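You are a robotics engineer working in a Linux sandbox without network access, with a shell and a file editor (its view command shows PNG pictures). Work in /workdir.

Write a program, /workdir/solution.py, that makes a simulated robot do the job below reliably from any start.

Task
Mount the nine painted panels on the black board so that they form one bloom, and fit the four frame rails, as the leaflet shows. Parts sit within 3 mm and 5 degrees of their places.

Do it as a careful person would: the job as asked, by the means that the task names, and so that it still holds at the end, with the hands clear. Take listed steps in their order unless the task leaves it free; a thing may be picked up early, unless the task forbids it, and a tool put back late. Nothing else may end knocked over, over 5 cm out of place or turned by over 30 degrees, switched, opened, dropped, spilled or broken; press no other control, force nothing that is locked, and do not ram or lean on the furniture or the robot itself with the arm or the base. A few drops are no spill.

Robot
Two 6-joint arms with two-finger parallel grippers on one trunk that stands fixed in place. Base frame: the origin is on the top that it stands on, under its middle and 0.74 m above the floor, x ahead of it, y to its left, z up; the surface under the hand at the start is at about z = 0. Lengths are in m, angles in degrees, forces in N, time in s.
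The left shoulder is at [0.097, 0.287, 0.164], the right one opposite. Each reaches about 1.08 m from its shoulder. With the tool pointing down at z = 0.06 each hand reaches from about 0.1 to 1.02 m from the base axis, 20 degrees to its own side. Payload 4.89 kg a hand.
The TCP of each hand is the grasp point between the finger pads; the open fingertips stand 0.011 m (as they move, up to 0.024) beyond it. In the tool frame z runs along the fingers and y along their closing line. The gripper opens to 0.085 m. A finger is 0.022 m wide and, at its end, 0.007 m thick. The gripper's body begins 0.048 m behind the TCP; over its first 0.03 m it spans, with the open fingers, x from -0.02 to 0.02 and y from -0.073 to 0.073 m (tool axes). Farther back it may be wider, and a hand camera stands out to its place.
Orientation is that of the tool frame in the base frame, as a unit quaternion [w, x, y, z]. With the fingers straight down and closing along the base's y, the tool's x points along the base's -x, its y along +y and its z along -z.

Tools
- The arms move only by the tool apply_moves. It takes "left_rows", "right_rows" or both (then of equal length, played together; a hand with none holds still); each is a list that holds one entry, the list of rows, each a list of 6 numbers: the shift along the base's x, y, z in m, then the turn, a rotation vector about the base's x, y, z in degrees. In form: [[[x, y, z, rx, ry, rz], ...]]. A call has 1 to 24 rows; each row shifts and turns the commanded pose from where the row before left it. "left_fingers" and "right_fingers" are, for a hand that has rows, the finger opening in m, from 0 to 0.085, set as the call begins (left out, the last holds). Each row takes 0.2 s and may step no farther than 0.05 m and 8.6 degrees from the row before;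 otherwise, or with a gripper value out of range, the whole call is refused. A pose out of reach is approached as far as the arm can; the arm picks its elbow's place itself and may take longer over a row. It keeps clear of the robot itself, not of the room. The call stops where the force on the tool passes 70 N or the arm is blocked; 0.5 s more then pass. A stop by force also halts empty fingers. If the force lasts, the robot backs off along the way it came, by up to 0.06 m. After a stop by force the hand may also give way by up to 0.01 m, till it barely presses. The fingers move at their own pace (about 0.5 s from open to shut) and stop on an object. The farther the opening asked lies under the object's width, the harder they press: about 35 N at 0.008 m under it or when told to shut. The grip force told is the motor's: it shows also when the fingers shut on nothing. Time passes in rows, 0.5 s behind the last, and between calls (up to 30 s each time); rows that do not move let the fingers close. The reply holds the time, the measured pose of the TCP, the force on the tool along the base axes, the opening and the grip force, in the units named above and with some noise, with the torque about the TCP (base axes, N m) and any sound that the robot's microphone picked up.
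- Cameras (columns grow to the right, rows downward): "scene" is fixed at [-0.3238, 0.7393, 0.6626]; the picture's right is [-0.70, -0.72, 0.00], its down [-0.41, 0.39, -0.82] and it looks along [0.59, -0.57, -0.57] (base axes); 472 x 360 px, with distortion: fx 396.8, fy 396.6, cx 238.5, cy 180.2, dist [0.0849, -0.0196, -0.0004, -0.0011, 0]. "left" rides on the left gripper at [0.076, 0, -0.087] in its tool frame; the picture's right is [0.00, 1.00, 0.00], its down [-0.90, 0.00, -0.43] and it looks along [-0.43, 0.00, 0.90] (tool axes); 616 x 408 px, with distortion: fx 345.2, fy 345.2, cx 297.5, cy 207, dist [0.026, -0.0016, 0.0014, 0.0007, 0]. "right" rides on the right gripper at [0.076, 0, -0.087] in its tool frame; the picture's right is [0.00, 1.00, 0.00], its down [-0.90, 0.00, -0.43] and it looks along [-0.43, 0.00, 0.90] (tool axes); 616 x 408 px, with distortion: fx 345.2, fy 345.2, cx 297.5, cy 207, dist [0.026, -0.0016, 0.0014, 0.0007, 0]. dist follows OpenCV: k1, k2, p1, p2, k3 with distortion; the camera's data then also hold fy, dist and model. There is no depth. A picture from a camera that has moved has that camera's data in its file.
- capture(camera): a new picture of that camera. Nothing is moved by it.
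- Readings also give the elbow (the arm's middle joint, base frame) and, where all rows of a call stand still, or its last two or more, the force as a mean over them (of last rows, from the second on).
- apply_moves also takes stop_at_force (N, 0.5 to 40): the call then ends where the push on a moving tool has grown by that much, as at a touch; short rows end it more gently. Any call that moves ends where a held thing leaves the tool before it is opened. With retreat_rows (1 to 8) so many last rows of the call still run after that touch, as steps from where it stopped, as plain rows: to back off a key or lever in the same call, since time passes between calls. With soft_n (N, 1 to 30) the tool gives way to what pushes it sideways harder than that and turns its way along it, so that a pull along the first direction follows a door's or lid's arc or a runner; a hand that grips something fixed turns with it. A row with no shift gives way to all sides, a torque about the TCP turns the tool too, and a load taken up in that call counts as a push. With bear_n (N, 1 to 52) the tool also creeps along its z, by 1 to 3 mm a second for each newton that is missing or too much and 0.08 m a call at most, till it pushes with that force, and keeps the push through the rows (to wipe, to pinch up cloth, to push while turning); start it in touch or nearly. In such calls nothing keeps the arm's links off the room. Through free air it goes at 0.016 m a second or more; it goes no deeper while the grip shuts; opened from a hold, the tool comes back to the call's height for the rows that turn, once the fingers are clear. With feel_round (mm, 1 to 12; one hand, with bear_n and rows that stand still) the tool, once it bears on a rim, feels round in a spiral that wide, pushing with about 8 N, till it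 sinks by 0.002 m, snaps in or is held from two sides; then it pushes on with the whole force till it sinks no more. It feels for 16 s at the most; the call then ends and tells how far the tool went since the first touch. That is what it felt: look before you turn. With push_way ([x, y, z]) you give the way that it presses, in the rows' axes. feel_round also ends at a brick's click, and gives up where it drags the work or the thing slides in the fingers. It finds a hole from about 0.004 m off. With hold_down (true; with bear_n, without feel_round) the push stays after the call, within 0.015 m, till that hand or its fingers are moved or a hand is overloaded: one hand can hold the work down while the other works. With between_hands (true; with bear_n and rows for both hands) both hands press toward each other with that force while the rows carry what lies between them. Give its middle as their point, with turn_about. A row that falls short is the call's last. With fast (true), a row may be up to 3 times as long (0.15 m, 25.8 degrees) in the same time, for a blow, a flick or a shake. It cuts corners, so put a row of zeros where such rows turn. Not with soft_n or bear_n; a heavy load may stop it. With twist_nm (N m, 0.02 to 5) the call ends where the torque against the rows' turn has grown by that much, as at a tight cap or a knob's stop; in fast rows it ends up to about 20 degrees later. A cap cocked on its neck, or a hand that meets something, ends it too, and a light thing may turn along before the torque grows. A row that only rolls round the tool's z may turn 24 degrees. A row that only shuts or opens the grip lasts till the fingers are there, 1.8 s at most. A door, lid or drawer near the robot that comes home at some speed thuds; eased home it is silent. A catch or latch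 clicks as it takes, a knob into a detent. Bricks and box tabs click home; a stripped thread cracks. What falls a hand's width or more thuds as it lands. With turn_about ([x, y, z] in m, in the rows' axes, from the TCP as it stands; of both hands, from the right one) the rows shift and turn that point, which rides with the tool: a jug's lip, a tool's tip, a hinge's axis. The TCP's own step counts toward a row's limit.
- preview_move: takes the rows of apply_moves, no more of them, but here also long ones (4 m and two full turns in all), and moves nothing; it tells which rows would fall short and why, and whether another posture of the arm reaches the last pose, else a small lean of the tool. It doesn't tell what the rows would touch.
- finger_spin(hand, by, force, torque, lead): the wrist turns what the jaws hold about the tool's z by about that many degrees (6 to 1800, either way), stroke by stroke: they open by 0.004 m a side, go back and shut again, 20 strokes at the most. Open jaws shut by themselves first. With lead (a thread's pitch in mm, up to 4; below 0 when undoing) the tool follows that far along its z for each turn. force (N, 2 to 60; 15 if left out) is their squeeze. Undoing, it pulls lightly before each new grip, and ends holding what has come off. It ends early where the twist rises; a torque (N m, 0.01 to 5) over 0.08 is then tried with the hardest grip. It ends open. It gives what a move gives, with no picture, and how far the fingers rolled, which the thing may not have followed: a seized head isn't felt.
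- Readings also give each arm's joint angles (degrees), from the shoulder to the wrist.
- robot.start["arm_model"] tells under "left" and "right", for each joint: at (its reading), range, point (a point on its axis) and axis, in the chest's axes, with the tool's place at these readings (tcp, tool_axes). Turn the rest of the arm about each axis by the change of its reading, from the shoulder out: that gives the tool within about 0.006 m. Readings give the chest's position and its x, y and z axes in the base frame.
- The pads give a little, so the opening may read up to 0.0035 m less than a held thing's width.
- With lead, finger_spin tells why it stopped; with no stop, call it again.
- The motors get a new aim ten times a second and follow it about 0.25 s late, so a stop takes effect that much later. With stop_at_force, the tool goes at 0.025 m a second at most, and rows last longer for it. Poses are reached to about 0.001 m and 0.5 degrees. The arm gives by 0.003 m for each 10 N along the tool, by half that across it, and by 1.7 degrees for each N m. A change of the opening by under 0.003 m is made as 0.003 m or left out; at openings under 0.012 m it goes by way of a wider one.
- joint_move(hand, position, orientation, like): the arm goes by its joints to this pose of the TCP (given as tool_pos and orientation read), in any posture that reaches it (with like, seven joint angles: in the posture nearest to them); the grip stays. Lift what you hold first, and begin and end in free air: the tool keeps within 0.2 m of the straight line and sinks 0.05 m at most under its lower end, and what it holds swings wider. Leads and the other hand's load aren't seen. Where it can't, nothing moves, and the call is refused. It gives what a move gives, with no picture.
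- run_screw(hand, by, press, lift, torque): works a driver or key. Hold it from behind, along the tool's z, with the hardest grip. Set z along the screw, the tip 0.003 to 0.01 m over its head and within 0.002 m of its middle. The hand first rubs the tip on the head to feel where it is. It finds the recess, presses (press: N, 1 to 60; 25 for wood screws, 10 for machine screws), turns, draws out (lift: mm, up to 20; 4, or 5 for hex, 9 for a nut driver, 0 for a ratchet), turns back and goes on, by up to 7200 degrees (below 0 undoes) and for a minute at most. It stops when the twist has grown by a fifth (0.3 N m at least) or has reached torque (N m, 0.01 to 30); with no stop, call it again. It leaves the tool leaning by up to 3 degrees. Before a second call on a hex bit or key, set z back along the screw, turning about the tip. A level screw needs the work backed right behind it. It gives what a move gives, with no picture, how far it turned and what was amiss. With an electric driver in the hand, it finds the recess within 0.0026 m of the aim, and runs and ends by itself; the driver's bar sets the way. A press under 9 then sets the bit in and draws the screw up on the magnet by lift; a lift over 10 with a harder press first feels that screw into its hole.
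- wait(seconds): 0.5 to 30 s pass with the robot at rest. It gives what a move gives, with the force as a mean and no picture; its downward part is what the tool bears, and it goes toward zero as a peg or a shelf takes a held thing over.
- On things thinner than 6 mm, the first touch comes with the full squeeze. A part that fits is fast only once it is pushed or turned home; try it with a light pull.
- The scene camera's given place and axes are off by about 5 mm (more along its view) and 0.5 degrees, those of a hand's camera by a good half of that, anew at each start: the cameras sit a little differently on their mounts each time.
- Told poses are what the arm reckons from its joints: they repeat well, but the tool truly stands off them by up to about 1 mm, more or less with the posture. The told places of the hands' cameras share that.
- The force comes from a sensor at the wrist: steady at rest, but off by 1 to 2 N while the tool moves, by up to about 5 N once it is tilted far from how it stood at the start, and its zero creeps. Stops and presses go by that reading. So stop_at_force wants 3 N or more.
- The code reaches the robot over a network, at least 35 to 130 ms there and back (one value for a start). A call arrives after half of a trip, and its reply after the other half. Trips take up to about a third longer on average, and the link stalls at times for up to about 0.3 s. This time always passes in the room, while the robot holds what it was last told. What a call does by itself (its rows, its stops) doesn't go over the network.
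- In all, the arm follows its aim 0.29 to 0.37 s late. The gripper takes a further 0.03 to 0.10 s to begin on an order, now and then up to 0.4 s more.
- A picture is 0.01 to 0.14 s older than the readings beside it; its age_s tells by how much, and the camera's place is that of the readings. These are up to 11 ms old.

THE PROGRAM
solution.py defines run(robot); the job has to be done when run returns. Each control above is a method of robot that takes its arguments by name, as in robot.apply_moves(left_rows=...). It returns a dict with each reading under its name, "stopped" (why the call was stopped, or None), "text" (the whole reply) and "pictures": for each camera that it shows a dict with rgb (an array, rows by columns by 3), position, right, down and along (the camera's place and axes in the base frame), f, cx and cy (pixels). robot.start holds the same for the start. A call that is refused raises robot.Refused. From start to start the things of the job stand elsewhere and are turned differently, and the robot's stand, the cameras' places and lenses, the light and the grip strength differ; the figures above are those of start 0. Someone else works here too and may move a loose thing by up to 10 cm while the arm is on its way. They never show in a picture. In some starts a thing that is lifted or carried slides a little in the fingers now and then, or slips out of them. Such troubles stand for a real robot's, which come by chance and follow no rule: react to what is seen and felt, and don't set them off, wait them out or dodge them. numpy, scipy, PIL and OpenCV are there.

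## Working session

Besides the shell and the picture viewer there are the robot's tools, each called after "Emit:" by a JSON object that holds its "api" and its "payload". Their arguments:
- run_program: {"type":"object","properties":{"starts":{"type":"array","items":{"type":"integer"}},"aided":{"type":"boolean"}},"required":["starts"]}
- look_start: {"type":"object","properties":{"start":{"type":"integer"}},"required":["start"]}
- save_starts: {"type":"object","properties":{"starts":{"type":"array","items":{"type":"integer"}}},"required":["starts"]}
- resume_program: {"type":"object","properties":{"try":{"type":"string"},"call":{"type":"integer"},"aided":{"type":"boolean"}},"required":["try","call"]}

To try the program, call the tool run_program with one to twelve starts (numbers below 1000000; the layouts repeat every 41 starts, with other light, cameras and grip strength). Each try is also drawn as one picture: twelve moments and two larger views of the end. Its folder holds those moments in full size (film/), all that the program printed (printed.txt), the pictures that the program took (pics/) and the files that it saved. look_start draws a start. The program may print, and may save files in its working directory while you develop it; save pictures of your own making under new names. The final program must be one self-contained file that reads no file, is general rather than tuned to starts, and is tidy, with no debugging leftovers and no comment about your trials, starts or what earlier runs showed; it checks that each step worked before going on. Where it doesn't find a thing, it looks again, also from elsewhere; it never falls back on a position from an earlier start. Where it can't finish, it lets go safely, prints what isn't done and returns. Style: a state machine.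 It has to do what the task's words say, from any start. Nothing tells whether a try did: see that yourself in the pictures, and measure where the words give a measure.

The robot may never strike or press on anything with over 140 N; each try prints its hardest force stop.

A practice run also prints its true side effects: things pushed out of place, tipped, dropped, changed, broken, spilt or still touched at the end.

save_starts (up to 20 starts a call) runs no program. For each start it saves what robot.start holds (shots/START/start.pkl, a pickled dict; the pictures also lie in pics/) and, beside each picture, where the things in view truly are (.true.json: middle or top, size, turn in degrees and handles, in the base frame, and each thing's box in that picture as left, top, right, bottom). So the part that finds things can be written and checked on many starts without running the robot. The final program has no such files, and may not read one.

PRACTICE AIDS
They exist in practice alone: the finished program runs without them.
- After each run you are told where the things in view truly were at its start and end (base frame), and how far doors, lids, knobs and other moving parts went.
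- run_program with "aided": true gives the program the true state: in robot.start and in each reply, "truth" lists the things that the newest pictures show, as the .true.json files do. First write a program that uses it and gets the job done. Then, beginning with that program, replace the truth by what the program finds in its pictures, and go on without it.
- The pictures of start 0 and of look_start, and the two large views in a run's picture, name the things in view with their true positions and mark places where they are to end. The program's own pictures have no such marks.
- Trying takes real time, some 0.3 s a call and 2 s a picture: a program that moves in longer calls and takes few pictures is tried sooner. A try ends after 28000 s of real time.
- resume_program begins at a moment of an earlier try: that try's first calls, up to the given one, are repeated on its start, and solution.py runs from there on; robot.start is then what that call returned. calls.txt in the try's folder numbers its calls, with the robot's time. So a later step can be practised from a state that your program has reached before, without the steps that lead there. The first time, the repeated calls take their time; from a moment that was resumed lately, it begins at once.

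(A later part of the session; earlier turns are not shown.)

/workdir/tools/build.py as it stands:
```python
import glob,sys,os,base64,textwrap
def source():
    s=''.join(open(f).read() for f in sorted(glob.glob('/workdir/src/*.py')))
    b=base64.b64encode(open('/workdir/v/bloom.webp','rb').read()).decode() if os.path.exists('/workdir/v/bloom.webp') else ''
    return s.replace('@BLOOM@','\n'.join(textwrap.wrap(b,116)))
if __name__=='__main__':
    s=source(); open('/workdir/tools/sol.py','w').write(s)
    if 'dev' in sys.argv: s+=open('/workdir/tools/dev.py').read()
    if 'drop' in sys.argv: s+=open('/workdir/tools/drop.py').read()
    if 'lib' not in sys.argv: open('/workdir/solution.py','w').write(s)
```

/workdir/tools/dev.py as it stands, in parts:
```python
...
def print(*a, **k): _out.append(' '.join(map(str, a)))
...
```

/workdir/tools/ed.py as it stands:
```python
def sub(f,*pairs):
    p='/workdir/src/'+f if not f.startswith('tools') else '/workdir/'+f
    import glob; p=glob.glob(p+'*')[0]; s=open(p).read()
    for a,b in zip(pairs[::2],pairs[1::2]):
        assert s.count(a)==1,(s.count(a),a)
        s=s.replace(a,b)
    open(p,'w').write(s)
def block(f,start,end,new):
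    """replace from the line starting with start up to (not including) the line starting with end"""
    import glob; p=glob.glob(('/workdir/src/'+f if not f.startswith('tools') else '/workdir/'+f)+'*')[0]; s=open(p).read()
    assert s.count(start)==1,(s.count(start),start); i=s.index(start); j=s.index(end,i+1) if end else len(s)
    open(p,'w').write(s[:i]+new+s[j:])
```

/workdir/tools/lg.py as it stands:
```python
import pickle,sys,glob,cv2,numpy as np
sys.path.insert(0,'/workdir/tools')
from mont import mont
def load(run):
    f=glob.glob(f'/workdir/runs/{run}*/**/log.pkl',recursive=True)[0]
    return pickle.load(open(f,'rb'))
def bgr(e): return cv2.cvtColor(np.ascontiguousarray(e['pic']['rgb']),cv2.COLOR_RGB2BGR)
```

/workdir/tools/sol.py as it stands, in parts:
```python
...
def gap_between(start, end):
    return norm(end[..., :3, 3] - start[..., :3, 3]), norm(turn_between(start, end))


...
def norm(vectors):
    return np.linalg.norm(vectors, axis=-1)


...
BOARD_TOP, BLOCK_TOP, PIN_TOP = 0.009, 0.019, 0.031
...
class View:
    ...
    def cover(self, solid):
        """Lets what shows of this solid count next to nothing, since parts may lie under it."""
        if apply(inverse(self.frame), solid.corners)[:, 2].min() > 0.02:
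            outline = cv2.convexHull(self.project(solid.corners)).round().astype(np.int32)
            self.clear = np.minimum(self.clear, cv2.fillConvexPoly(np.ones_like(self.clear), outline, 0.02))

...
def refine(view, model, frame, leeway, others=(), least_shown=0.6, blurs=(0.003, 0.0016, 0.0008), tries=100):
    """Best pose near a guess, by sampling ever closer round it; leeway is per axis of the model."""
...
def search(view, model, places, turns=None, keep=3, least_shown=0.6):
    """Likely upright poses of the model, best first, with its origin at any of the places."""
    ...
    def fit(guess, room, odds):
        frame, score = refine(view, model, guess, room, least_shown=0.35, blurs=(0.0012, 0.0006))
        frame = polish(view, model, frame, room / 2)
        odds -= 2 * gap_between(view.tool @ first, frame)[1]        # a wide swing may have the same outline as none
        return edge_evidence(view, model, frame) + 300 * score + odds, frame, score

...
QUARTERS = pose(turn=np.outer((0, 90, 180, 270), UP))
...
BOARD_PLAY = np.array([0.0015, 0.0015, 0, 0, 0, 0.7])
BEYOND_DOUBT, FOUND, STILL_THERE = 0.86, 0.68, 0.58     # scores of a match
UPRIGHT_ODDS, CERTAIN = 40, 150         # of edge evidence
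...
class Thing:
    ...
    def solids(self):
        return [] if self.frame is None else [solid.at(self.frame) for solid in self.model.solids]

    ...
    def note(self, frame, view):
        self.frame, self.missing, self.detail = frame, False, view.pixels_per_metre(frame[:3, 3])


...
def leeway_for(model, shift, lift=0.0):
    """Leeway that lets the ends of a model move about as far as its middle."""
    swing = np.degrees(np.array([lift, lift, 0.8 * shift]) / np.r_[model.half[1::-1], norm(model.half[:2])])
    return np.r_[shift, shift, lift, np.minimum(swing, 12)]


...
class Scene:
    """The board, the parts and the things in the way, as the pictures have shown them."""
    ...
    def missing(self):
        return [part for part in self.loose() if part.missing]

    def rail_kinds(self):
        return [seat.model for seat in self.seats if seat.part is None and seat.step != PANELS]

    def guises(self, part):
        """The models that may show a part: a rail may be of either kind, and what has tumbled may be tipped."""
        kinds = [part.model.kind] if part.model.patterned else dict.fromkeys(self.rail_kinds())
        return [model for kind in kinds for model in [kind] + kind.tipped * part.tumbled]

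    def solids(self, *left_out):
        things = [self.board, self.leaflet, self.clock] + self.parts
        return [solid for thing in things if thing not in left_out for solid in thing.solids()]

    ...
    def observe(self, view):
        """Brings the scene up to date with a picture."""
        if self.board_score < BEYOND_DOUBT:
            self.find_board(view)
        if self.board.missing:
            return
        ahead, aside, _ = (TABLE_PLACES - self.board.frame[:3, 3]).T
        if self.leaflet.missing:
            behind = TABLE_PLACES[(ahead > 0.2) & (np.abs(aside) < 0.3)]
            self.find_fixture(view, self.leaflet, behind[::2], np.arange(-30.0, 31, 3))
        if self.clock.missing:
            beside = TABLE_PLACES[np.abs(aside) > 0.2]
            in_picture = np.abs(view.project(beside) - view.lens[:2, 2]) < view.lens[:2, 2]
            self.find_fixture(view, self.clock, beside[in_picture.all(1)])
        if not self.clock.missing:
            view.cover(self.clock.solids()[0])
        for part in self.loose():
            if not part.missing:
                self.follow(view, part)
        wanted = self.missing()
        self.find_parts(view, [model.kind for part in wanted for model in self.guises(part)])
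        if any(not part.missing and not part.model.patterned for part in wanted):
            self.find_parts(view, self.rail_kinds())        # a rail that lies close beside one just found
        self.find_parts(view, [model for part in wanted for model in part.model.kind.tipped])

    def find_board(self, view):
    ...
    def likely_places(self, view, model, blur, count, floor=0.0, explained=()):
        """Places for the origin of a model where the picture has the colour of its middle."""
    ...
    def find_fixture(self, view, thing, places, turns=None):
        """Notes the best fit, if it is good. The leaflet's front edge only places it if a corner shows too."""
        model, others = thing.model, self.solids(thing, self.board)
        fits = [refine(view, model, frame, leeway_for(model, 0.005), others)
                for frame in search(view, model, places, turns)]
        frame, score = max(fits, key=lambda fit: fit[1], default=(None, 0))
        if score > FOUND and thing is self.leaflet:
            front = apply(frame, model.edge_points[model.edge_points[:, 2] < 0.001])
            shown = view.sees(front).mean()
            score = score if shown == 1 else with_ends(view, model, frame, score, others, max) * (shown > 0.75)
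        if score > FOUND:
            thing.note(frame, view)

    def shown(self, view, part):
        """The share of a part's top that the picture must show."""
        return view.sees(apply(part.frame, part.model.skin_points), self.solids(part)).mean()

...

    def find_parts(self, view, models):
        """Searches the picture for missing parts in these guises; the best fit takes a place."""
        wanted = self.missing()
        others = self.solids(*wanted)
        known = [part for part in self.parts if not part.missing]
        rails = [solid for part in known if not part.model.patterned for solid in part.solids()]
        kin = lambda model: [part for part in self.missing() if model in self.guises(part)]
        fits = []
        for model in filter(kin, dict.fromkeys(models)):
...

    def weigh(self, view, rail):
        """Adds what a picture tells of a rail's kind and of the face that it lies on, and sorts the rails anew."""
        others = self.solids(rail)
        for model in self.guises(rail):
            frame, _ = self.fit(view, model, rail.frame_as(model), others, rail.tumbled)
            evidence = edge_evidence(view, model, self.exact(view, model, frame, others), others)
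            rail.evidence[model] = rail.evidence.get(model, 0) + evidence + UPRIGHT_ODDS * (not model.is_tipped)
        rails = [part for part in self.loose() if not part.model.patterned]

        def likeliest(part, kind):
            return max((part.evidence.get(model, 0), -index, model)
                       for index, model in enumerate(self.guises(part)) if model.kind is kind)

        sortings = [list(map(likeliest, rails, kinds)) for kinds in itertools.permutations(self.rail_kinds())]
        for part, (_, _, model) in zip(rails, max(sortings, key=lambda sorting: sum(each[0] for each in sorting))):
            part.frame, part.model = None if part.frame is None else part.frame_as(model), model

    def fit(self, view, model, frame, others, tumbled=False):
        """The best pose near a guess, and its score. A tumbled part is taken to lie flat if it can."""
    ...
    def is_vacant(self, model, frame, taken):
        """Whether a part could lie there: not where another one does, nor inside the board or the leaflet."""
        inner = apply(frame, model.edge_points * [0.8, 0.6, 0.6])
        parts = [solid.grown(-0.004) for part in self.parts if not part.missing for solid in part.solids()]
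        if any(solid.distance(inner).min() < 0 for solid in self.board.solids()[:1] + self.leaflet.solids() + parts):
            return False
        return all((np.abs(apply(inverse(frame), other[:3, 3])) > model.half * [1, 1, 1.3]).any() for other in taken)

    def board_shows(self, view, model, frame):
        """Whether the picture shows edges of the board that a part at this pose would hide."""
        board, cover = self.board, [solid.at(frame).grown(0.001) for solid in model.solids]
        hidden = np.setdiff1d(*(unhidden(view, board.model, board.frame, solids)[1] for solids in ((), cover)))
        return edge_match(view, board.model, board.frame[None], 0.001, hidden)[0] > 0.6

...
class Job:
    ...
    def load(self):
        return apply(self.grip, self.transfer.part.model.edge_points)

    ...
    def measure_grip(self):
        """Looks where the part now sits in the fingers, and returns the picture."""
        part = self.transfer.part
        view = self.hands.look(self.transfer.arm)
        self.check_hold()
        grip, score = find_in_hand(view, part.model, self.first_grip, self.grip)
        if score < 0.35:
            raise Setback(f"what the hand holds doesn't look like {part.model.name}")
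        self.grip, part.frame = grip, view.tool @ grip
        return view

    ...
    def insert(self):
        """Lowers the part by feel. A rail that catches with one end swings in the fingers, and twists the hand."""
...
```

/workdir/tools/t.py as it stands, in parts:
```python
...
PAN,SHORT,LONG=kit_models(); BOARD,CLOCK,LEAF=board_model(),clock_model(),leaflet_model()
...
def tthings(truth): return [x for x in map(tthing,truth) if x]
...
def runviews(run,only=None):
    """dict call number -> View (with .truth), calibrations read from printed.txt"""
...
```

```bash
cd /workdir && cat > tools/fstats.py <<'E'
from t import *
out=[]; rng=np.random.default_rng(1)
for d in sys.argv[1:]:
    run=d.split('/')[-1]; V=runviews(run,range(0,130)); ks=[k for k,v in V.items() if v.truth and v.opening>0.08]
    known={}
    for k,v in V.items():
        for m,f in tthings([t for t in (v.truth or []) if t['tilt']<2]):
            if m.name in('board','leaflet','clock face'): known[m.name]=f
    for k in rng.permutation(ks)[:5]:
        v=V[k]; sc=Scene([v.arm]); TT=tthings([t for t in v.truth if t['tilt']<2])
        sc.board.note(known['board'],v)
        if 'leaflet' in known: sc.leaflet.note(known['leaflet'],v)
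        if 'clock face' in known: sc.clock.note(known['clock face'],v); v.cover(sc.clock.solids()[0])
        others=sc.solids()
        for m in PAN.values():
            for fr in search(v,m,sc.likely_places(v,m,0.008,600),None,3,0.85):
                fr,s=sc.fit(v,m,fr,others)
                if s<0.4 or not sc.is_vacant(m,fr,[]): continue
                near=[(norm(f[:2,3]-fr[:2,3]),n.name,gap_between(f,fr)[1]) for n,f in TT if n.name.startswith('panel')]
                dd,n,a=min(near,default=(9,'',0))
                kind='true' if n==m.name and dd<0.005 and a<8 else 'misplaced' if n==m.name and dd<0.04 else 'other' if dd<0.04 else 'nothing'
                out.append((run,k,m.name,kind,s,n,fr[:3,3],a))
pickle.dump(out,open(f'/tmp/fs_{sys.argv[1].split("/")[-1]}.pkl','wb'))
E
cd tools; rm -f /tmp/fs_*; R=($(ls -d ../runs/032_* ../runs/035_* ../runs/036_* | grep -v 032_start459)); n=${#R[@]}; time (OMP_NUM_THREADS=1 python3 fstats.py ${R[@]:0:$((n/2))} &  OMP_NUM_THREADS=1 python3 fstats.py ${R[@]:$((n/2))}; wait) 2>&1 | tail -5
python3 - <<'E'
import pickle,glob,numpy as np
np.set_printoptions(precision=2,suppress=True,linewidth=200)
O=sum((pickle.load(open(f,'rb')) for f in glob.glob('/tmp/fs_*.pkl')),[])
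for kind in('true','misplaced','other','nothing'):
    s=np.array([o[4] for o in O if o[3]==kind]); print(kind,len(s),np.histogram(s,[.4,.45,.5,.54,.58,.62,.65,.68,1])[0])
for kind in('misplaced','other','nothing'):
    for o in sorted([o for o in O if o[3]==kind],key=lambda o:-o[4])[:6]: print(kind,o[0],o[1],o[2],'%.2f'%o[4],o[5],o[6],round(o[7]))
E
```

```text
true 545 [  5   5   7   3  11  12  27 475]
misplaced 421 [119 156  64  40  26  10   2   4]
other 529 [348 144  34   3   0   0   0   0]
nothing 127 [97 26  4  0  0  0  0  0]
misplaced 035_start656 10 panel 9 0.71 panel 9 [0.44 0.13 0.01] 9
misplaced 035_start663 29 panel 8 0.70 panel 8 [0.24 0.26 0.01] 9
misplaced 032_start490 61 panel 4 0.69 panel 4 [ 0.45 -0.01  0.01] 10
misplaced 036_start684 6 panel 2 0.69 panel 2 [0.45 0.19 0.01] 9
misplaced 032_start455 6 panel 3 0.67 panel 3 [0.36 0.48 0.01] 180
misplaced 035_start669 76 panel 3 0.65 panel 3 [0.29 0.47 0.01] 81
other 036_start678 104 panel 4 0.57 panel 1 [0.36 0.26 0.01] 1
other 036_start684 77 panel 4 0.56 panel 7 [0.49 0.06 0.01] 179
other 032_start440 6 panel 3 0.54 panel 6 [0.09 0.23 0.01] 4
other 036_start696 14 panel 6 0.54 panel 9 [0.29 0.22 0.01] 5
other 035_start675 6 panel 6 0.54 panel 9 [0.17 0.26 0.01] 1
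other 036_start684 6 panel 4 0.53 panel 7 [0.49 0.06 0.01] 175
nothing 032_start488 6 panel 5 0.52 panel 8 [0.08 0.53 0.01] 8
nothing 036_start684 93 panel 2 0.52 panel 8 [-0.02  0.09  0.01] 53
nothing 032_start466 41 panel 5 0.51 panel 5 [0.34 0.22 0.01] 115
nothing 035_start675 6 panel 5 0.50 panel 6 [0.12 0.5  0.01] 178
nothing 036_start684 6 panel 5 0.50 panel 9 [0.12 0.5  0.01] 121
nothing 032_start440 6 panel 5 0.49 panel 4 [0.11 0.51 0.01] 6
real	3m26.172s
user	6m39.382s
sys	0m1.116s
```

```bash
cd /workdir && cat > tools/qstats.py <<'E'
from t import *
O=pickle.load(open(sorted(glob.glob('/tmp/ps_*.pkl'))[int(sys.argv[1])],'rb')); out=[]; P={m.name:m for m in PAN.values()}
for run in dict.fromkeys(o['run'] for o in O):
    os_=[o for o in O if o['run']==run and (o['name'][-1] in '1379' or o['dist']<0.25)]; V=runviews(run,[o['k'] for o in os_])
    for o in os_:
        v,m=V[o['k']],P[o['name']]
        sc=[refine(v,m,o['frame']@q,leeway_for(m,0.004),(),least_shown=0.85)[1] for q in QUARTERS]
        out.append((run,o['k'],o['name'],o['dist'],sc))
pickle.dump(out,open(f'/tmp/qs_{sys.argv[1]}.pkl','wb'))
E
cd tools; time (OMP_NUM_THREADS=1 python3 qstats.py 0 &  OMP_NUM_THREADS=1 python3 qstats.py 1; wait) 2>&1 | tail -5
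python3 - <<'E'
import pickle,glob,numpy as np
np.set_printoptions(precision=2,suppress=True,linewidth=200)
O=sum((pickle.load(open(f,'rb')) for f in glob.glob('/tmp/qs_*.pkl')),[])
for n in sorted({o[2] for o in O}):
    for near in (1,0):
        S=np.array([o[4] for o in O if o[2]==n and (o[3]<0.25)==near])
        if len(S): print(n,'near' if near else 'far ',len(S),'margin q0,5,50',np.percentile(S[:,0]-S[:,1:].max(1),[0,5,50]),'wrong max',S[:,1:].max(0))
for o in sorted(O,key=lambda o:o[4][0]-max(o[4][1:]))[:8]: print(o[:3],'%.2f'%o[3],np.array(o[4]))
E
```

```text
panel 1 near 42 margin q0,5,50 [0.19 0.22 0.31] wrong max [0.53 0.54 0.53]
panel 1 far  145 margin q0,5,50 [0.07 0.17 0.28] wrong max [0.54 0.53 0.54]
panel 2 near 49 margin q0,5,50 [0.29 0.34 0.41] wrong max [0.45 0.4  0.44]
panel 3 near 46 margin q0,5,50 [0.11 0.14 0.21] wrong max [0.58 0.68 0.63]
panel 3 far  91 margin q0,5,50 [0.07 0.09 0.21] wrong max [0.6  0.67 0.65]
panel 4 near 53 margin q0,5,50 [0.38 0.41 0.48] wrong max [0.4  0.41 0.47]
panel 5 near 54 margin q0,5,50 [0.28 0.33 0.37] wrong max [0.46 0.43 0.45]
panel 6 near 53 margin q0,5,50 [0.31 0.34 0.43] wrong max [0.44 0.4  0.47]
panel 7 near 43 margin q0,5,50 [0.15 0.19 0.25] wrong max [0.56 0.64 0.56]
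panel 7 far  126 margin q0,5,50 [-0.01  0.1   0.21] wrong max [0.58 0.65 0.58]
panel 8 near 55 margin q0,5,50 [0.4  0.49 0.57] wrong max [0.39 0.32 0.35]
panel 9 near 46 margin q0,5,50 [0.23 0.26 0.31] wrong max [0.47 0.57 0.51]
panel 9 far  91 margin q0,5,50 [-0.    0.09  0.28] wrong max [0.5  0.57 0.56]
('032_start454', 15, 'panel 7') 0.45 [0.51 0.26 0.52 0.36]
('035_start669', 44, 'panel 9') 0.45 [0.42 0.34 0.43 0.27]
('032_start454', 47, 'panel 7') 0.45 [0.55 0.29 0.54 0.39]
('035_start674', 52, 'panel 9') 0.48 [0.42 0.25 0.38 0.39]
('036_start674', 52, 'panel 9') 0.48 [0.42 0.27 0.37 0.38]
('032_start440', 49, 'panel 7') 0.44 [0.46 0.41 0.42 0.34]
('036_start678', 61, 'panel 7') 0.34 [0.62 0.44 0.55 0.43]
('032_start488', 47, 'panel 1') 0.47 [0.48 0.41 0.36 0.35]
real	1m39.049s
user	3m2.742s
sys	0m1.078s
```

```bash
cd /workdir && python3 - <<'E'
import pickle,glob,numpy as np
np.set_printoptions(precision=2,suppress=True,linewidth=200)
O=sum((pickle.load(open(f,'rb')) for f in glob.glob('/tmp/inhand_*.pkl')),[])
for n in sorted({o[2] for o in O}):
    s=np.sort([o[5][o[5][:,0].argmax(),1] for o in O if o[2]==n and o[3]<0.02]); print(n,len(s),s[:5],np.median(s).round(2))
E
cat > /tmp/e.py <<'E'
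import sys; sys.path.insert(0,'/workdir/tools')
from ed import *
sub('e','''BEYOND_DOUBT, FOUND, STILL_THERE = 0.86, 0.68, 0.58     # scores of a match''',
'''BEYOND_DOUBT, FOUND, FOUND_IN_GLARE, STILL_THERE = 0.86, 0.68, 0.6, 0.58        # scores of a match''')
sub('e','''        wanted = self.missing()
        self.find_parts(view, [model.kind for part in wanted for model in self.guises(part)])
        if any(not part.missing and not part.model.patterned for part in wanted):
            self.find_parts(view, self.rail_kinds())        # a rail that lies close beside one just found
        self.find_parts(view, [model for part in wanted for model in part.model.kind.tipped])
''','''        self.find_parts(view)

    def find_parts(self, view):
        """Looks for the missing parts: upright, then tipped, then for panels whose paint a glint dims."""
        wanted = self.missing()
        upright = self.candidates(view, [model.kind for part in wanted for model in self.guises(part)])
        self.accept(view, upright, FOUND)
        if any(not part.missing and not part.model.patterned for part in wanted):
            self.accept(view, self.candidates(view, self.rail_kinds()), FOUND)      # a rail close beside another
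        self.accept(view, self.candidates(view, [model for part in wanted for model in part.model.kind.tipped]), FOUND)
        self.accept(view, [(frame, score, model) for frame, score, model in upright if model.patterned], FOUND_IN_GLARE)
''')
block('e','''    def find_parts(self, view, models):''','''    def weigh(self, view, rail):''','''    def missing_as(self, model):
        return [part for part in self.missing() if model in self.guises(part)]

    def candidates(self, view, models):
        """Searches the picture for missing parts in these guises: a pose, a score and the model of each fit."""
        wanted = self.missing()
        others = self.solids(*wanted)
        known_rails = [part for part in self.parts if not part.missing and not part.model.patterned]
        rails = [solid for part in known_rails for solid in part.solids()]
        fits = []
        for model in filter(self.missing_as, dict.fromkeys(models)):
            tumbled = any(part.tumbled for part in self.missing_as(model))
            guesses = [part.frame for part in wanted if part.model is model and part.frame is not None
                       and self.shown(view, part) > 0.65]
            for floor in (0, BLOCK_TOP, PIN_TOP)[:3 if tumbled else 1]:
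                if model.patterned and not model.is_tipped:
                    guesses += search(view, model, self.likely_places(view, model, 0.008, 600, floor), None, 3, 0.85)
                else:
                    places = self.likely_places(view, model, 0.003, 600, floor, rails if floor == 0 else ())
                    guesses += search(view, model, places, None, 4 if model.is_tipped else 8, 0.85)
            fits += [(*self.fit(view, model, frame, others, tumbled), model) for frame in guesses]
        return fits

    def accept(self, view, fits, least):
        """Places missing parts by the fits that score well enough; the best fit takes a place."""
        wanted, taken = self.missing(), [part.frame for part in self.parts if not part.missing]
        for frame, score, model in sorted(fits, key=lambda fit: -fit[1]):
            is_block = model.is_tipped and self.board_shows(view, model, frame)
            if score > least and self.is_vacant(model, frame, taken) and not is_block:
                taken.append(frame)
                shift = lambda part: 9 if part.frame is None else norm(part.frame[:3, 3] - frame[:3, 3])
                part = min(self.missing_as(model), key=shift, default=None)
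                if part is not None:
                    part.model, part.evidence = model, {}
                    part.note(frame, view)
        for part in wanted:
            if not part.missing and not part.model.patterned:
                self.weigh(view, part)

''')
sub('e','''        if score > FOUND:
            part.frame, part.model = frame, model
''','''        if score > (FOUND if model.is_tipped else STILL_THERE):
            part.frame, part.model = frame, model
''')
E
cat tools/ed.py; python3 /tmp/e.py; python3 tools/build.py lib; grep -n "find_parts" src/*.py tools/*.py | grep -v sol.py; awk 'length>120' tools/sol.py; sed -n '/def accept/,/def weigh/p' src/e_scene.py | tail -4
```

```text
long rail 95 [0.69 0.7  0.7  0.72 0.72] 0.77
panel 1 50 [0.4  0.42 0.43 0.52 0.54] 0.64
panel 2 51 [0.52 0.55 0.57 0.57 0.58] 0.75
panel 3 51 [0.54 0.55 0.57 0.57 0.59] 0.63
panel 4 51 [0.7  0.71 0.71 0.72 0.72] 0.8
panel 5 51 [0.61 0.64 0.65 0.66 0.67] 0.77
panel 6 51 [0.64 0.66 0.67 0.68 0.68] 0.69
panel 7 49 [0.53 0.56 0.56 0.57 0.57] 0.67
panel 8 52 [0.66 0.67 0.71 0.72 0.72] 0.76
panel 9 51 [0.43 0.45 0.5  0.5  0.52] 0.57
short rail 89 [0.72 0.72 0.73 0.73 0.73] 0.83
def sub(f,*pairs):
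    p='/workdir/src/'+f if not f.startswith('tools') else '/workdir/'+f
    import glob; p=glob.glob(p+'*')[0]; s=open(p).read()
    for a,b in zip(pairs[::2],pairs[1::2]):
        assert s.count(a)==1,(s.count(a),a)
        s=s.replace(a,b)
    open(p,'w').write(s)
def block(f,start,end,new):
    """replace from the line starting with start up to (not including) the line starting with end"""
    import glob; p=glob.glob(('/workdir/src/'+f if not f.startswith('tools') else '/workdir/'+f)+'*')[0]; s=open(p).read()
    assert s.count(start)==1,(s.count(start),start); i=s.index(start); j=s.index(end,i+1) if end else len(s)
    open(p,'w').write(s[:i]+new+s[j:])
src/e_scene.py:162:        self.find_parts(view)
src/e_scene.py:164:    def find_parts(self, view):
            if not part.missing and not part.model.patterned:
                self.weigh(view, part)

    def weigh(self, view, rail):
```

```bash
cd /workdir && cat > /tmp/e.py <<'E'
import sys; sys.path.insert(0,'/workdir/tools')
from ed import *
sub('e','if score > (FOUND if model.is_tipped else STILL_THERE):','if score > (STILL_THERE if model.patterned else FOUND):')
sub('e','''BEYOND_DOUBT, FOUND, FOUND_IN_GLARE, STILL_THERE = 0.86, 0.68, 0.6, 0.58        # scores of a match''',
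'''BEYOND_DOUBT, FOUND, FOUND_IN_GLARE, STILL_THERE, IN_HAND = 0.86, 0.68, 0.6, 0.58, 0.3      # scores of a match''')
sub('h','if score < 0.35:','if score < IN_HAND:')
E
python3 /tmp/e.py; python3 tools/build.py dev; awk 'length>120' tools/sol.py
```

```text
(no output)
```

Emit:
{"api": "run_program", "payload": {"starts": [684,663,700,703,707,711,716,722], "aided": true}}

```text
start 684: the program ran to its end; ended at 765 s after 465 calls; force stops 0; side effects: none; picture: runs/037_start684/film.png
truly, at the start (base frame, m): painted panel middle [0.357, 0.205, 0.009], turned 7.0 degrees; painted panel middle [0.446, 0.191, 0.009], turned 148.0 degrees; painted panel middle [0.405, 0.107, 0.009], turned 124.0 degrees; painted panel middle [0.415, 0.379, 0.009], turned 20.0 degrees; painted panel middle [0.588, 0.242, 0.009], turned -45.0 degrees; painted panel middle [0.279, 0.279, 0.009], turned 72.0 degrees; painted panel middle [0.478, 0.056, 0.009], turned 125.0 degrees; painted panel middle [0.217, 0.171, 0.009], turned -30.0 degrees; painted panel middle [0.204, 0.377, 0.009], turned 82.0 degrees; short frame rail middle [0.357, -0.246, 0.011], turned -5.0 degrees; long frame rail middle [0.325, -0.298, 0.011], turned -4.0 degrees; short frame rail middle [0.308, -0.352, 0.011], turned 179.0 degrees; long frame rail middle [0.314, -0.432, 0.011], turned -176.0 degrees; framing leaflet middle [0.662, -0.046, 0.133], turned -93.0 degrees
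truly, at the end (base frame, m): painted panel middle [0.388, -0.006, 0.018], turned -90.0 degrees; painted panel middle [0.388, -0.066, 0.018], turned -90.0 degrees; painted panel middle [0.389, -0.131, 0.018], turned -90.0 degrees; painted panel middle [0.328, -0.006, 0.018], turned -90.0 degrees; painted panel middle [0.328, -0.065, 0.018], turned -90.0 degrees; painted panel middle [0.328, -0.131, 0.018], turned -90.0 degrees; painted panel middle [0.272, -0.006, 0.018], turned -88.0 degrees; painted panel middle [0.273, -0.065, 0.018], turned -90.0 degrees; painted panel middle [0.272, -0.131, 0.018], turned -89.0 degrees; short frame rail middle [0.333, -0.176, 0.02], turned 0.0 degrees; long frame rail middle [0.234, -0.071, 0.02], turned -90.0 degrees; short frame rail middle [0.333, 0.034, 0.02], turned -180.0 degrees; long frame rail middle [0.43, -0.071, 0.02], turned -90.0 degrees; back board middle [0.333, -0.071, 0.016], turned -90.0 degrees
465 calls 765.2 s; misses 0 presses 0 | All panels and rails are seated.

start 663: the program ran to its end; ended at 690 s after 439 calls; force stops 0; side effects: none; picture: runs/037_start663/film.png
truly, at the start (base frame, m): painted panel middle [0.461, 0.21, 0.009], turned -86.0 degrees; painted panel middle [0.222, 0.457, 0.009], turned -7.0 degrees; painted panel middle [0.114, 0.11, 0.009], turned 19.0 degrees; painted panel middle [0.404, 0.329, 0.009], turned -126.0 degrees; painted panel middle [0.157, 0.218, 0.009], turned -169.0 degrees; painted panel middle [0.56, 0.294, 0.009], turned -149.0 degrees; painted panel middle [0.42, 0.429, 0.009], turned 153.0 degrees; painted panel middle [0.243, 0.26, 0.009], turned -143.0 degrees; painted panel middle [0.512, 0.084, 0.009], turned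 95.0 degrees; short frame rail middle [0.342, -0.133, 0.011], turned 8.0 degrees; long frame rail middle [0.322, -0.195, 0.011], turned 174.0 degrees; short frame rail middle [0.341, -0.245, 0.011], turned 2.0 degrees; long frame rail middle [0.326, -0.291, 0.011], turned 3.0 degrees; framing leaflet middle [0.649, 0.013, 0.133], turned -88.0 degrees; back board middle [0.332, 0.03, 0.016], turned -90.0 degrees
truly, at the end (base frame, m): painted panel middle [0.387, 0.096, 0.018], turned -90.0 degrees; painted panel middle [0.387, 0.035, 0.018], turned -90.0 degrees; painted panel middle [0.387, -0.03, 0.018], turned -90.0 degrees; painted panel middle [0.327, 0.095, 0.018], turned -90.0 degrees; painted panel middle [0.326, 0.035, 0.018], turned -90.0 degrees; painted panel middle [0.327, -0.03, 0.018], turned -90.0 degrees; painted panel middle [0.271, 0.095, 0.018], turned -90.0 degrees; painted panel middle [0.271, 0.036, 0.018], turned -90.0 degrees; painted panel middle [0.272, -0.03, 0.018], turned -90.0 degrees; short frame rail middle [0.331, -0.075, 0.02], turned 0.0 degrees; long frame rail middle [0.233, 0.03, 0.02], turned -90.0 degrees; short frame rail middle [0.331, 0.136, 0.02], turned 0.0 degrees; long frame rail middle [0.43, 0.031, 0.02], turned 90.0 degrees; back board middle [0.331, 0.03, 0.016], turned -90.0 degrees; poured clock face middle [0.337, -0.43, 0.034], turned -70.0 degrees; drying puck middle [0.337, -0.43, 0.015], turned -90.0 degrees
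439 calls 689.4 s; misses 0 presses 0 | All panels and rails are seated.

start 700: the program ran to its end; ended at 1548 s after 822 calls; force stops 0; side effects: none; picture: runs/037_start700/film.png
truly, at the start (base frame, m): painted panel middle [0.377, 0.553, 0.009], turned 112.0 degrees; painted panel middle [0.489, 0.351, 0.009], turned 130.0 degrees; painted panel middle [0.16, 0.228, 0.009], turned -41.0 degrees; painted panel middle [0.342, 0.376, 0.009], turned -85.0 degrees; painted panel middle [0.473, 0.493, 0.009], turned -16.0 degrees; painted panel middle [0.413, 0.255, 0.009], turned 133.0 degrees; painted panel middle [0.166, 0.032, 0.009], turned 135.0 degrees; painted panel middle [0.305, 0.482, 0.009], turned -7.0 degrees; short frame rail middle [0.252, -0.074, 0.011], turned 8.0 degrees; long frame rail middle [0.364, -0.134, 0.011], turned 4.0 degrees; short frame rail middle [0.282, -0.192, 0.011], turned -1.0 degrees; long frame rail middle [0.419, -0.291, 0.011], turned -175.0 degrees; framing leaflet middle [0.653, 0.041, 0.133], turned -91.0 degrees; back board middle [0.332, 0.08, 0.016], turned -90.0 degrees
truly, at the end (base frame, m): painted panel middle [0.388, 0.145, 0.018], turned -90.0 degrees; painted panel middle [0.387, 0.085, 0.018], turned -90.0 degrees; painted panel middle [0.387, 0.02, 0.018], turned -90.0 degrees; painted panel middle [0.327, 0.145, 0.018], turned -90.0 degrees; painted panel middle [0.326, 0.085, 0.018], turned -90.0 degrees; painted panel middle [0.327, 0.02, 0.018], turned -90.0 degrees; painted panel middle [0.271, 0.145, 0.018], turned -90.0 degrees; painted panel middle [0.271, 0.085, 0.018], turned -90.0 degrees; painted panel middle [0.272, 0.02, 0.018], turned -90.0 degrees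; short frame rail middle [0.332, -0.024, 0.02], turned 0.0 degrees; long frame rail middle [0.364, -0.134, 0.011], turned 4.0 degrees; short frame rail middle [0.369, 0.249, 0.009], turned 175.0 degrees; long frame rail middle [0.339, 0.186, 0.031], turned -179.0 degrees; poured clock face middle [0.337, -0.38, 0.034], turned -70.0 degrees; drying puck middle [0.337, -0.38, 0.015], turned -90.0 degrees; clock case middle [0.357, -0.6, 0.021], turned -90.0 degrees
822 calls 1547.7 s; misses 12 presses 0 | carry: the left arm did not get through: stopped in row 7 (left hand): the held thing left / lift: the right arm did not get through: stopped in row 5 (right hand): the held thing lef / lift: the left arm did not get through: stopped in row 5 (left hand): the held thing left  / check_entry: short rail won't go in / check_entry: short rail won't go in / check_entry: short rail won't go in / check_entry: short rail won't go in / check_entry: short rail won't go in / short rail doesn't sit in its seat / Not done: left short rail, far long rail, near long rail

start 703: the program ran to its end; ended at 709 s after 445 calls; force stops 0; side effects: none; picture: runs/037_start703/film.png
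truly, at the start (base frame, m): painted panel middle [0.022, 0.268, 0.009], turned -80.0 degrees; painted panel middle [0.161, 0.053, 0.009], turned 164.0 degrees; painted panel middle [0.413, 0.487, 0.009], turned -73.0 degrees; painted panel middle [0.145, 0.27, 0.009], turned -101.0 degrees; painted panel middle [0.415, 0.234, 0.009], turned 88.0 degrees; painted panel middle [0.327, 0.427, 0.009], turned -131.0 degrees; painted panel middle [0.212, 0.278, 0.009], turned 89.0 degrees; painted panel middle [0.294, 0.229, 0.009], turned -32.0 degrees; painted panel middle [0.53, 0.312, 0.009], turned -151.0 degrees; short frame rail middle [0.318, -0.151, 0.011], turned 5.0 degrees; long frame rail middle [0.349, -0.202, 0.011], turned 3.0 degrees; short frame rail middle [0.312, -0.255, 0.011], turned 2.0 degrees; long frame rail middle [0.332, -0.295, 0.011], turned 0.0 degrees; framing leaflet middle [0.628, 0.006, 0.133], turned -88.0 degrees; back board middle [0.332, 0.03, 0.016], turned -90.0 degrees
truly, at the end (base frame, m): painted panel middle [0.388, 0.094, 0.018], turned -90.0 degrees; painted panel middle [0.388, 0.034, 0.018], turned -90.0 degrees; painted panel middle [0.388, -0.03, 0.018], turned -90.0 degrees; painted panel middle [0.327, 0.094, 0.018], turned -90.0 degrees; painted panel middle [0.327, 0.035, 0.018], turned -90.0 degrees; painted panel middle [0.327, -0.03, 0.018], turned -90.0 degrees; painted panel middle [0.271, 0.094, 0.018], turned -90.0 degrees; painted panel middle [0.272, 0.034, 0.018], turned -90.0 degrees; painted panel middle [0.272, -0.031, 0.018], turned -90.0 degrees; short frame rail middle [0.333, -0.076, 0.02], turned 0.0 degrees; long frame rail middle [0.43, 0.03, 0.02], turned 90.0 degrees; short frame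 rail middle [0.332, 0.135, 0.02], turned -180.0 degrees; long frame rail middle [0.234, 0.029, 0.02], turned 90.0 degrees; back board middle [0.333, 0.029, 0.016], turned -90.0 degrees; framing leaflet middle [0.628, 0.006, 0.133], turned -88.0 degrees
445 calls 708.7 s; misses 0 presses 0 | All panels and rails are seated.

start 707: the program ran to its end; ended at 788 s after 457 calls; force stops 0; side effects: none; picture: runs/037_start707/film.png
truly, at the start (base frame, m): painted panel middle [0.432, 0.318, 0.009], turned 48.0 degrees; painted panel middle [0.287, 0.575, 0.009], turned 112.0 degrees; painted panel middle [0.451, 0.426, 0.009], turned -111.0 degrees; painted panel middle [0.204, 0.297, 0.009], turned -100.0 degrees; painted panel middle [0.344, 0.292, 0.009], turned -175.0 degrees; painted panel middle [0.221, 0.44, 0.009], turned -13.0 degrees; painted panel middle [0.429, 0.567, 0.009], turned -7.0 degrees; painted panel middle [0.506, 0.153, 0.009], turned 38.0 degrees; painted panel middle [0.329, 0.42, 0.009], turned -119.0 degrees; short frame rail middle [0.368, -0.039, 0.011], turned 3.0 degrees; long frame rail middle [0.425, -0.094, 0.011], turned -6.0 degrees; short frame rail middle [0.247, -0.151, 0.011], turned -6.0 degrees; long frame rail middle [0.226, -0.247, 0.011], turned 176.0 degrees; back board middle [0.332, 0.13, 0.016], turned -90.0 degrees; framing leaflet middle [0.675, 0.207, 0.133], turned -88.0 degrees
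truly, at the end (base frame, m): painted panel middle [0.387, 0.196, 0.018], turned -91.0 degrees; painted panel middle [0.387, 0.136, 0.018], turned -90.0 degrees; painted panel middle [0.388, 0.071, 0.018], turned -90.0 degrees; painted panel middle [0.327, 0.196, 0.018], turned -90.0 degrees; painted panel middle [0.327, 0.136, 0.018], turned -89.0 degrees; painted panel middle [0.328, 0.071, 0.018], turned -90.0 degrees; painted panel middle [0.271, 0.195, 0.018], turned -89.0 degrees; painted panel middle [0.272, 0.135, 0.018], turned -89.0 degrees; painted panel middle [0.272, 0.07, 0.018], turned -90.0 degrees; short frame rail middle [0.332, 0.025, 0.02], turned 0.0 degrees; long frame rail middle [0.43, 0.132, 0.02], turned -90.0 degrees; short frame rail middle [0.331, 0.236, 0.02], turned 0.0 degrees; long frame rail middle [0.234, 0.13, 0.02], turned 90.0 degrees
457 calls 788.1 s; misses 0 presses 0 | All panels and rails are seated.

start 711: the program ran to its end; ended at 864 s after 535 calls; force stops 0; side effects: none; picture: runs/037_start711/film.png
truly, at the start (base frame, m): painted panel middle [0.16, 0.072, 0.009], turned 80.0 degrees; painted panel middle [0.17, 0.325, 0.009], turned 167.0 degrees; painted panel middle [0.381, 0.214, 0.009], turned 25.0 degrees; painted panel middle [0.252, 0.241, 0.009], turned -37.0 degrees; painted panel middle [0.491, 0.19, 0.009], turned 77.0 degrees; painted panel middle [0.415, 0.316, 0.009], turned -149.0 degrees; painted panel middle [0.146, 0.191, 0.009], turned 134.0 degrees; painted panel middle [0.445, 0.412, 0.009], turned -133.0 degrees; painted panel middle [0.516, 0.321, 0.009], turned 88.0 degrees; short frame rail middle [0.371, -0.134, 0.011], turned -7.0 degrees;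 long frame rail middle [0.466, -0.193, 0.011], turned 6.0 degrees; short frame rail middle [0.254, -0.246, 0.011], turned -4.0 degrees; long frame rail middle [0.367, -0.326, 0.011], turned 170.0 degrees; framing leaflet middle [0.657, 0.067, 0.133], turned -90.0 degrees; poured clock face middle [0.337, -0.43, 0.034], turned -70.0 degrees; back board middle [0.332, 0.03, 0.016], turned -90.0 degrees
truly, at the end (base frame, m): painted panel middle [0.387, 0.095, 0.018], turned -90.0 degrees; painted panel middle [0.387, 0.036, 0.018], turned -90.0 degrees; painted panel middle [0.387, -0.029, 0.018], turned -90.0 degrees; painted panel middle [0.326, 0.095, 0.018], turned -90.0 degrees; painted panel middle [0.327, 0.036, 0.018], turned -90.0 degrees; painted panel middle [0.327, -0.029, 0.018], turned -90.0 degrees; painted panel middle [0.271, 0.096, 0.018], turned -90.0 degrees; painted panel middle [0.271, 0.035, 0.018], turned -90.0 degrees; painted panel middle [0.271, -0.029, 0.018], turned -89.0 degrees; short frame rail middle [0.332, -0.075, 0.02], turned 0.0 degrees; long frame rail middle [0.233, 0.03, 0.02], turned 90.0 degrees; short frame rail middle [0.331, 0.136, 0.02], turned 0.0 degrees; long frame rail middle [0.43, 0.03, 0.02], turned 90.0 degrees; back board middle [0.331, 0.03, 0.016], turned -90.0 degrees; framing leaflet middle [0.657, 0.067, 0.133], turned -90.0 degrees
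535 calls 864.3 s; misses 0 presses 0 | grasp: the fingers did not close on panel 6 / lift: the right arm did not get through: stopped in row 5 (right hand): the held thing lef / lift: the right arm did not get through: stopped in row 5 (right hand): the held thing lef / All panels and rails are seated.

start 716: the program ran to its end; ended at 840 s after 494 calls; force stops 0; side effects: none; picture: runs/037_start716/film.png
truly, at the start (base frame, m): painted panel middle [0.505, 0.24, 0.009], turned 69.0 degrees; painted panel middle [0.071, 0.215, 0.009], turned 176.0 degrees; painted panel middle [0.494, 0.03, 0.009], turned -171.0 degrees; painted panel middle [0.352, 0.186, 0.009], turned -86.0 degrees; painted panel middle [0.311, 0.404, 0.009], turned 142.0 degrees; painted panel middle [0.506, 0.107, 0.009], turned -40.0 degrees; painted panel middle [0.126, 0.002, 0.009], turned 9.0 degrees; painted panel middle [0.184, 0.251, 0.009], turned 63.0 degrees; short frame rail middle [0.245, -0.259, 0.011], turned -7.0 degrees; long frame rail middle [0.277, -0.312, 0.011], turned -1.0 degrees; short frame rail middle [0.305, -0.384, 0.011], turned 6.0 degrees; long frame rail middle [0.289, -0.444, 0.011], turned -2.0 degrees; framing leaflet middle [0.634, -0.15, 0.133], turned -91.0 degrees; poured clock face middle [0.337, -0.53, 0.034], turned -70.0 degrees; clock leaflet middle [0.646, -0.75, 0.133], turned -90.0 degrees; back board middle [0.332, -0.07, 0.016], turned -90.0 degrees
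truly, at the end (base frame, m): painted panel middle [0.387, -0.006, 0.018], turned -90.0 degrees; painted panel middle [0.387, -0.066, 0.018], turned -90.0 degrees; painted panel middle [0.387, -0.131, 0.018], turned -88.0 degrees; painted panel middle [0.327, -0.006, 0.018], turned -90.0 degrees; painted panel middle [0.326, -0.066, 0.018], turned -90.0 degrees; painted panel middle [0.327, -0.131, 0.018], turned -90.0 degrees; painted panel middle [0.271, -0.006, 0.018], turned -90.0 degrees; painted panel middle [0.271, -0.066, 0.018], turned -90.0 degrees; painted panel middle [0.271, -0.131, 0.018], turned -90.0 degrees; short frame rail middle [0.331, -0.176, 0.02], turned 0.0 degrees; long frame rail middle [0.233, -0.071, 0.02], turned 90.0 degrees; short frame rail middle [0.331, 0.035, 0.02], turned 0.0 degrees; long frame rail middle [0.43, -0.07, 0.02], turned 90.0 degrees; back board middle [0.331, -0.07, 0.016], turned -90.0 degrees; framing leaflet middle [0.634, -0.15, 0.133], turned -91.0 degrees
494 calls 840.1 s; misses 0 presses 0 | grasp: the fingers did not close on panel 2 / All panels and rails are seated.

start 722: the program ran to its end; ended at 678 s after 449 calls; force stops 0; side effects: none; picture: runs/037_start722/film.png
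truly, at the start (base frame, m): painted panel middle [0.387, 0.221, 0.009], turned -164.0 degrees; painted panel middle [0.315, 0.388, 0.009], turned -25.0 degrees; painted panel middle [0.425, 0.451, 0.009], turned -48.0 degrees; painted panel middle [0.562, 0.33, 0.009], turned 177.0 degrees; painted panel middle [0.197, 0.447, 0.009], turned 7.0 degrees; painted panel middle [0.292, 0.287, 0.009], turned 21.0 degrees; painted panel middle [0.16, 0.126, 0.009], turned -106.0 degrees; painted panel middle [0.472, 0.189, 0.009], turned -3.0 degrees; painted panel middle [0.463, 0.298, 0.009], turned 62.0 degrees; short frame rail middle [0.238, -0.158, 0.011], turned 179.0 degrees; long frame rail middle [0.361, -0.202, 0.011], turned -5.0 degrees; short frame rail middle [0.333, -0.249, 0.011], turned 1.0 degrees; long frame rail middle [0.363, -0.289, 0.011], turned -2.0 degrees; framing leaflet middle [0.634, 0.028, 0.133], turned -92.0 degrees; back board middle [0.332, 0.03, 0.016], turned -90.0 degrees; poured clock face middle [0.337, -0.43, 0.034], turned -70.0 degrees
truly, at the end (base frame, m): painted panel middle [0.388, 0.095, 0.018], turned -91.0 degrees; painted panel middle [0.388, 0.034, 0.018], turned -90.0 degrees; painted panel middle [0.389, -0.031, 0.018], turned -90.0 degrees; painted panel middle [0.328, 0.095, 0.018], turned -90.0 degrees; painted panel middle [0.328, 0.034, 0.018], turned -90.0 degrees; painted panel middle [0.328, -0.031, 0.018], turned -90.0 degrees; painted panel middle [0.272, 0.094, 0.018], turned -90.0 degrees; painted panel middle [0.272, 0.035, 0.018], turned -90.0 degrees; painted panel middle [0.272, -0.031, 0.018], turned -91.0 degrees; short frame rail middle [0.333, -0.076, 0.02], turned -180.0 degrees;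 long frame rail middle [0.431, 0.029, 0.02], turned -90.0 degrees; short frame rail middle [0.333, 0.135, 0.02], turned 0.0 degrees; long frame rail middle [0.234, 0.029, 0.02], turned 90.0 degrees; back board middle [0.333, 0.029, 0.016], turned -90.0 degrees; framing leaflet middle [0.634, 0.028, 0.133], turned -92.0 degrees
449 calls 678.2 s; misses 0 presses 0 | carry: the left arm did not get through: stopped in row 4 (left hand): the held thing left / All panels and rails are seated.
```

```bash
cd /workdir; ls runs | tail -20; wc -l src/*.py; wc -l runs/037_start700/trace.txt; cat runs/037_start700/printed.txt | head -60
```

```text
035_start675
035_start677
036_start674
036_start678
036_start679
036_start681
036_start682
036_start684
036_start685
036_start688
036_start690
036_start696
037_start663
037_start684
037_start700
037_start703
037_start707
037_start711
037_start716
037_start722
   153 src/a_geometry.py
   210 src/b_models.py
   374 src/c_vision.py
   183 src/d_arm.py
   346 src/e_scene.py
   260 src/f_motion.py
   350 src/g_grasps.py
   462 src/h_job.py
  2338 total
249 runs/037_start700/trace.txt
822 calls 1547.7 s; misses 12 presses 0 | carry: the left arm did not get through: stopped in row 7 (left hand): the held thing left / lift: the right arm did not get through: stopped in row 5 (right hand): the held thing lef / lift: the left arm did not get through: stopped in row 5 (left hand): the held thing left  / check_entry: short rail won't go in / check_entry: short rail won't go in / check_entry: short rail won't go in / check_entry: short rail won't go in / check_entry: short rail won't go in / short rail doesn't sit in its seat / Not done: left short rail, far long rail, near long rail
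```

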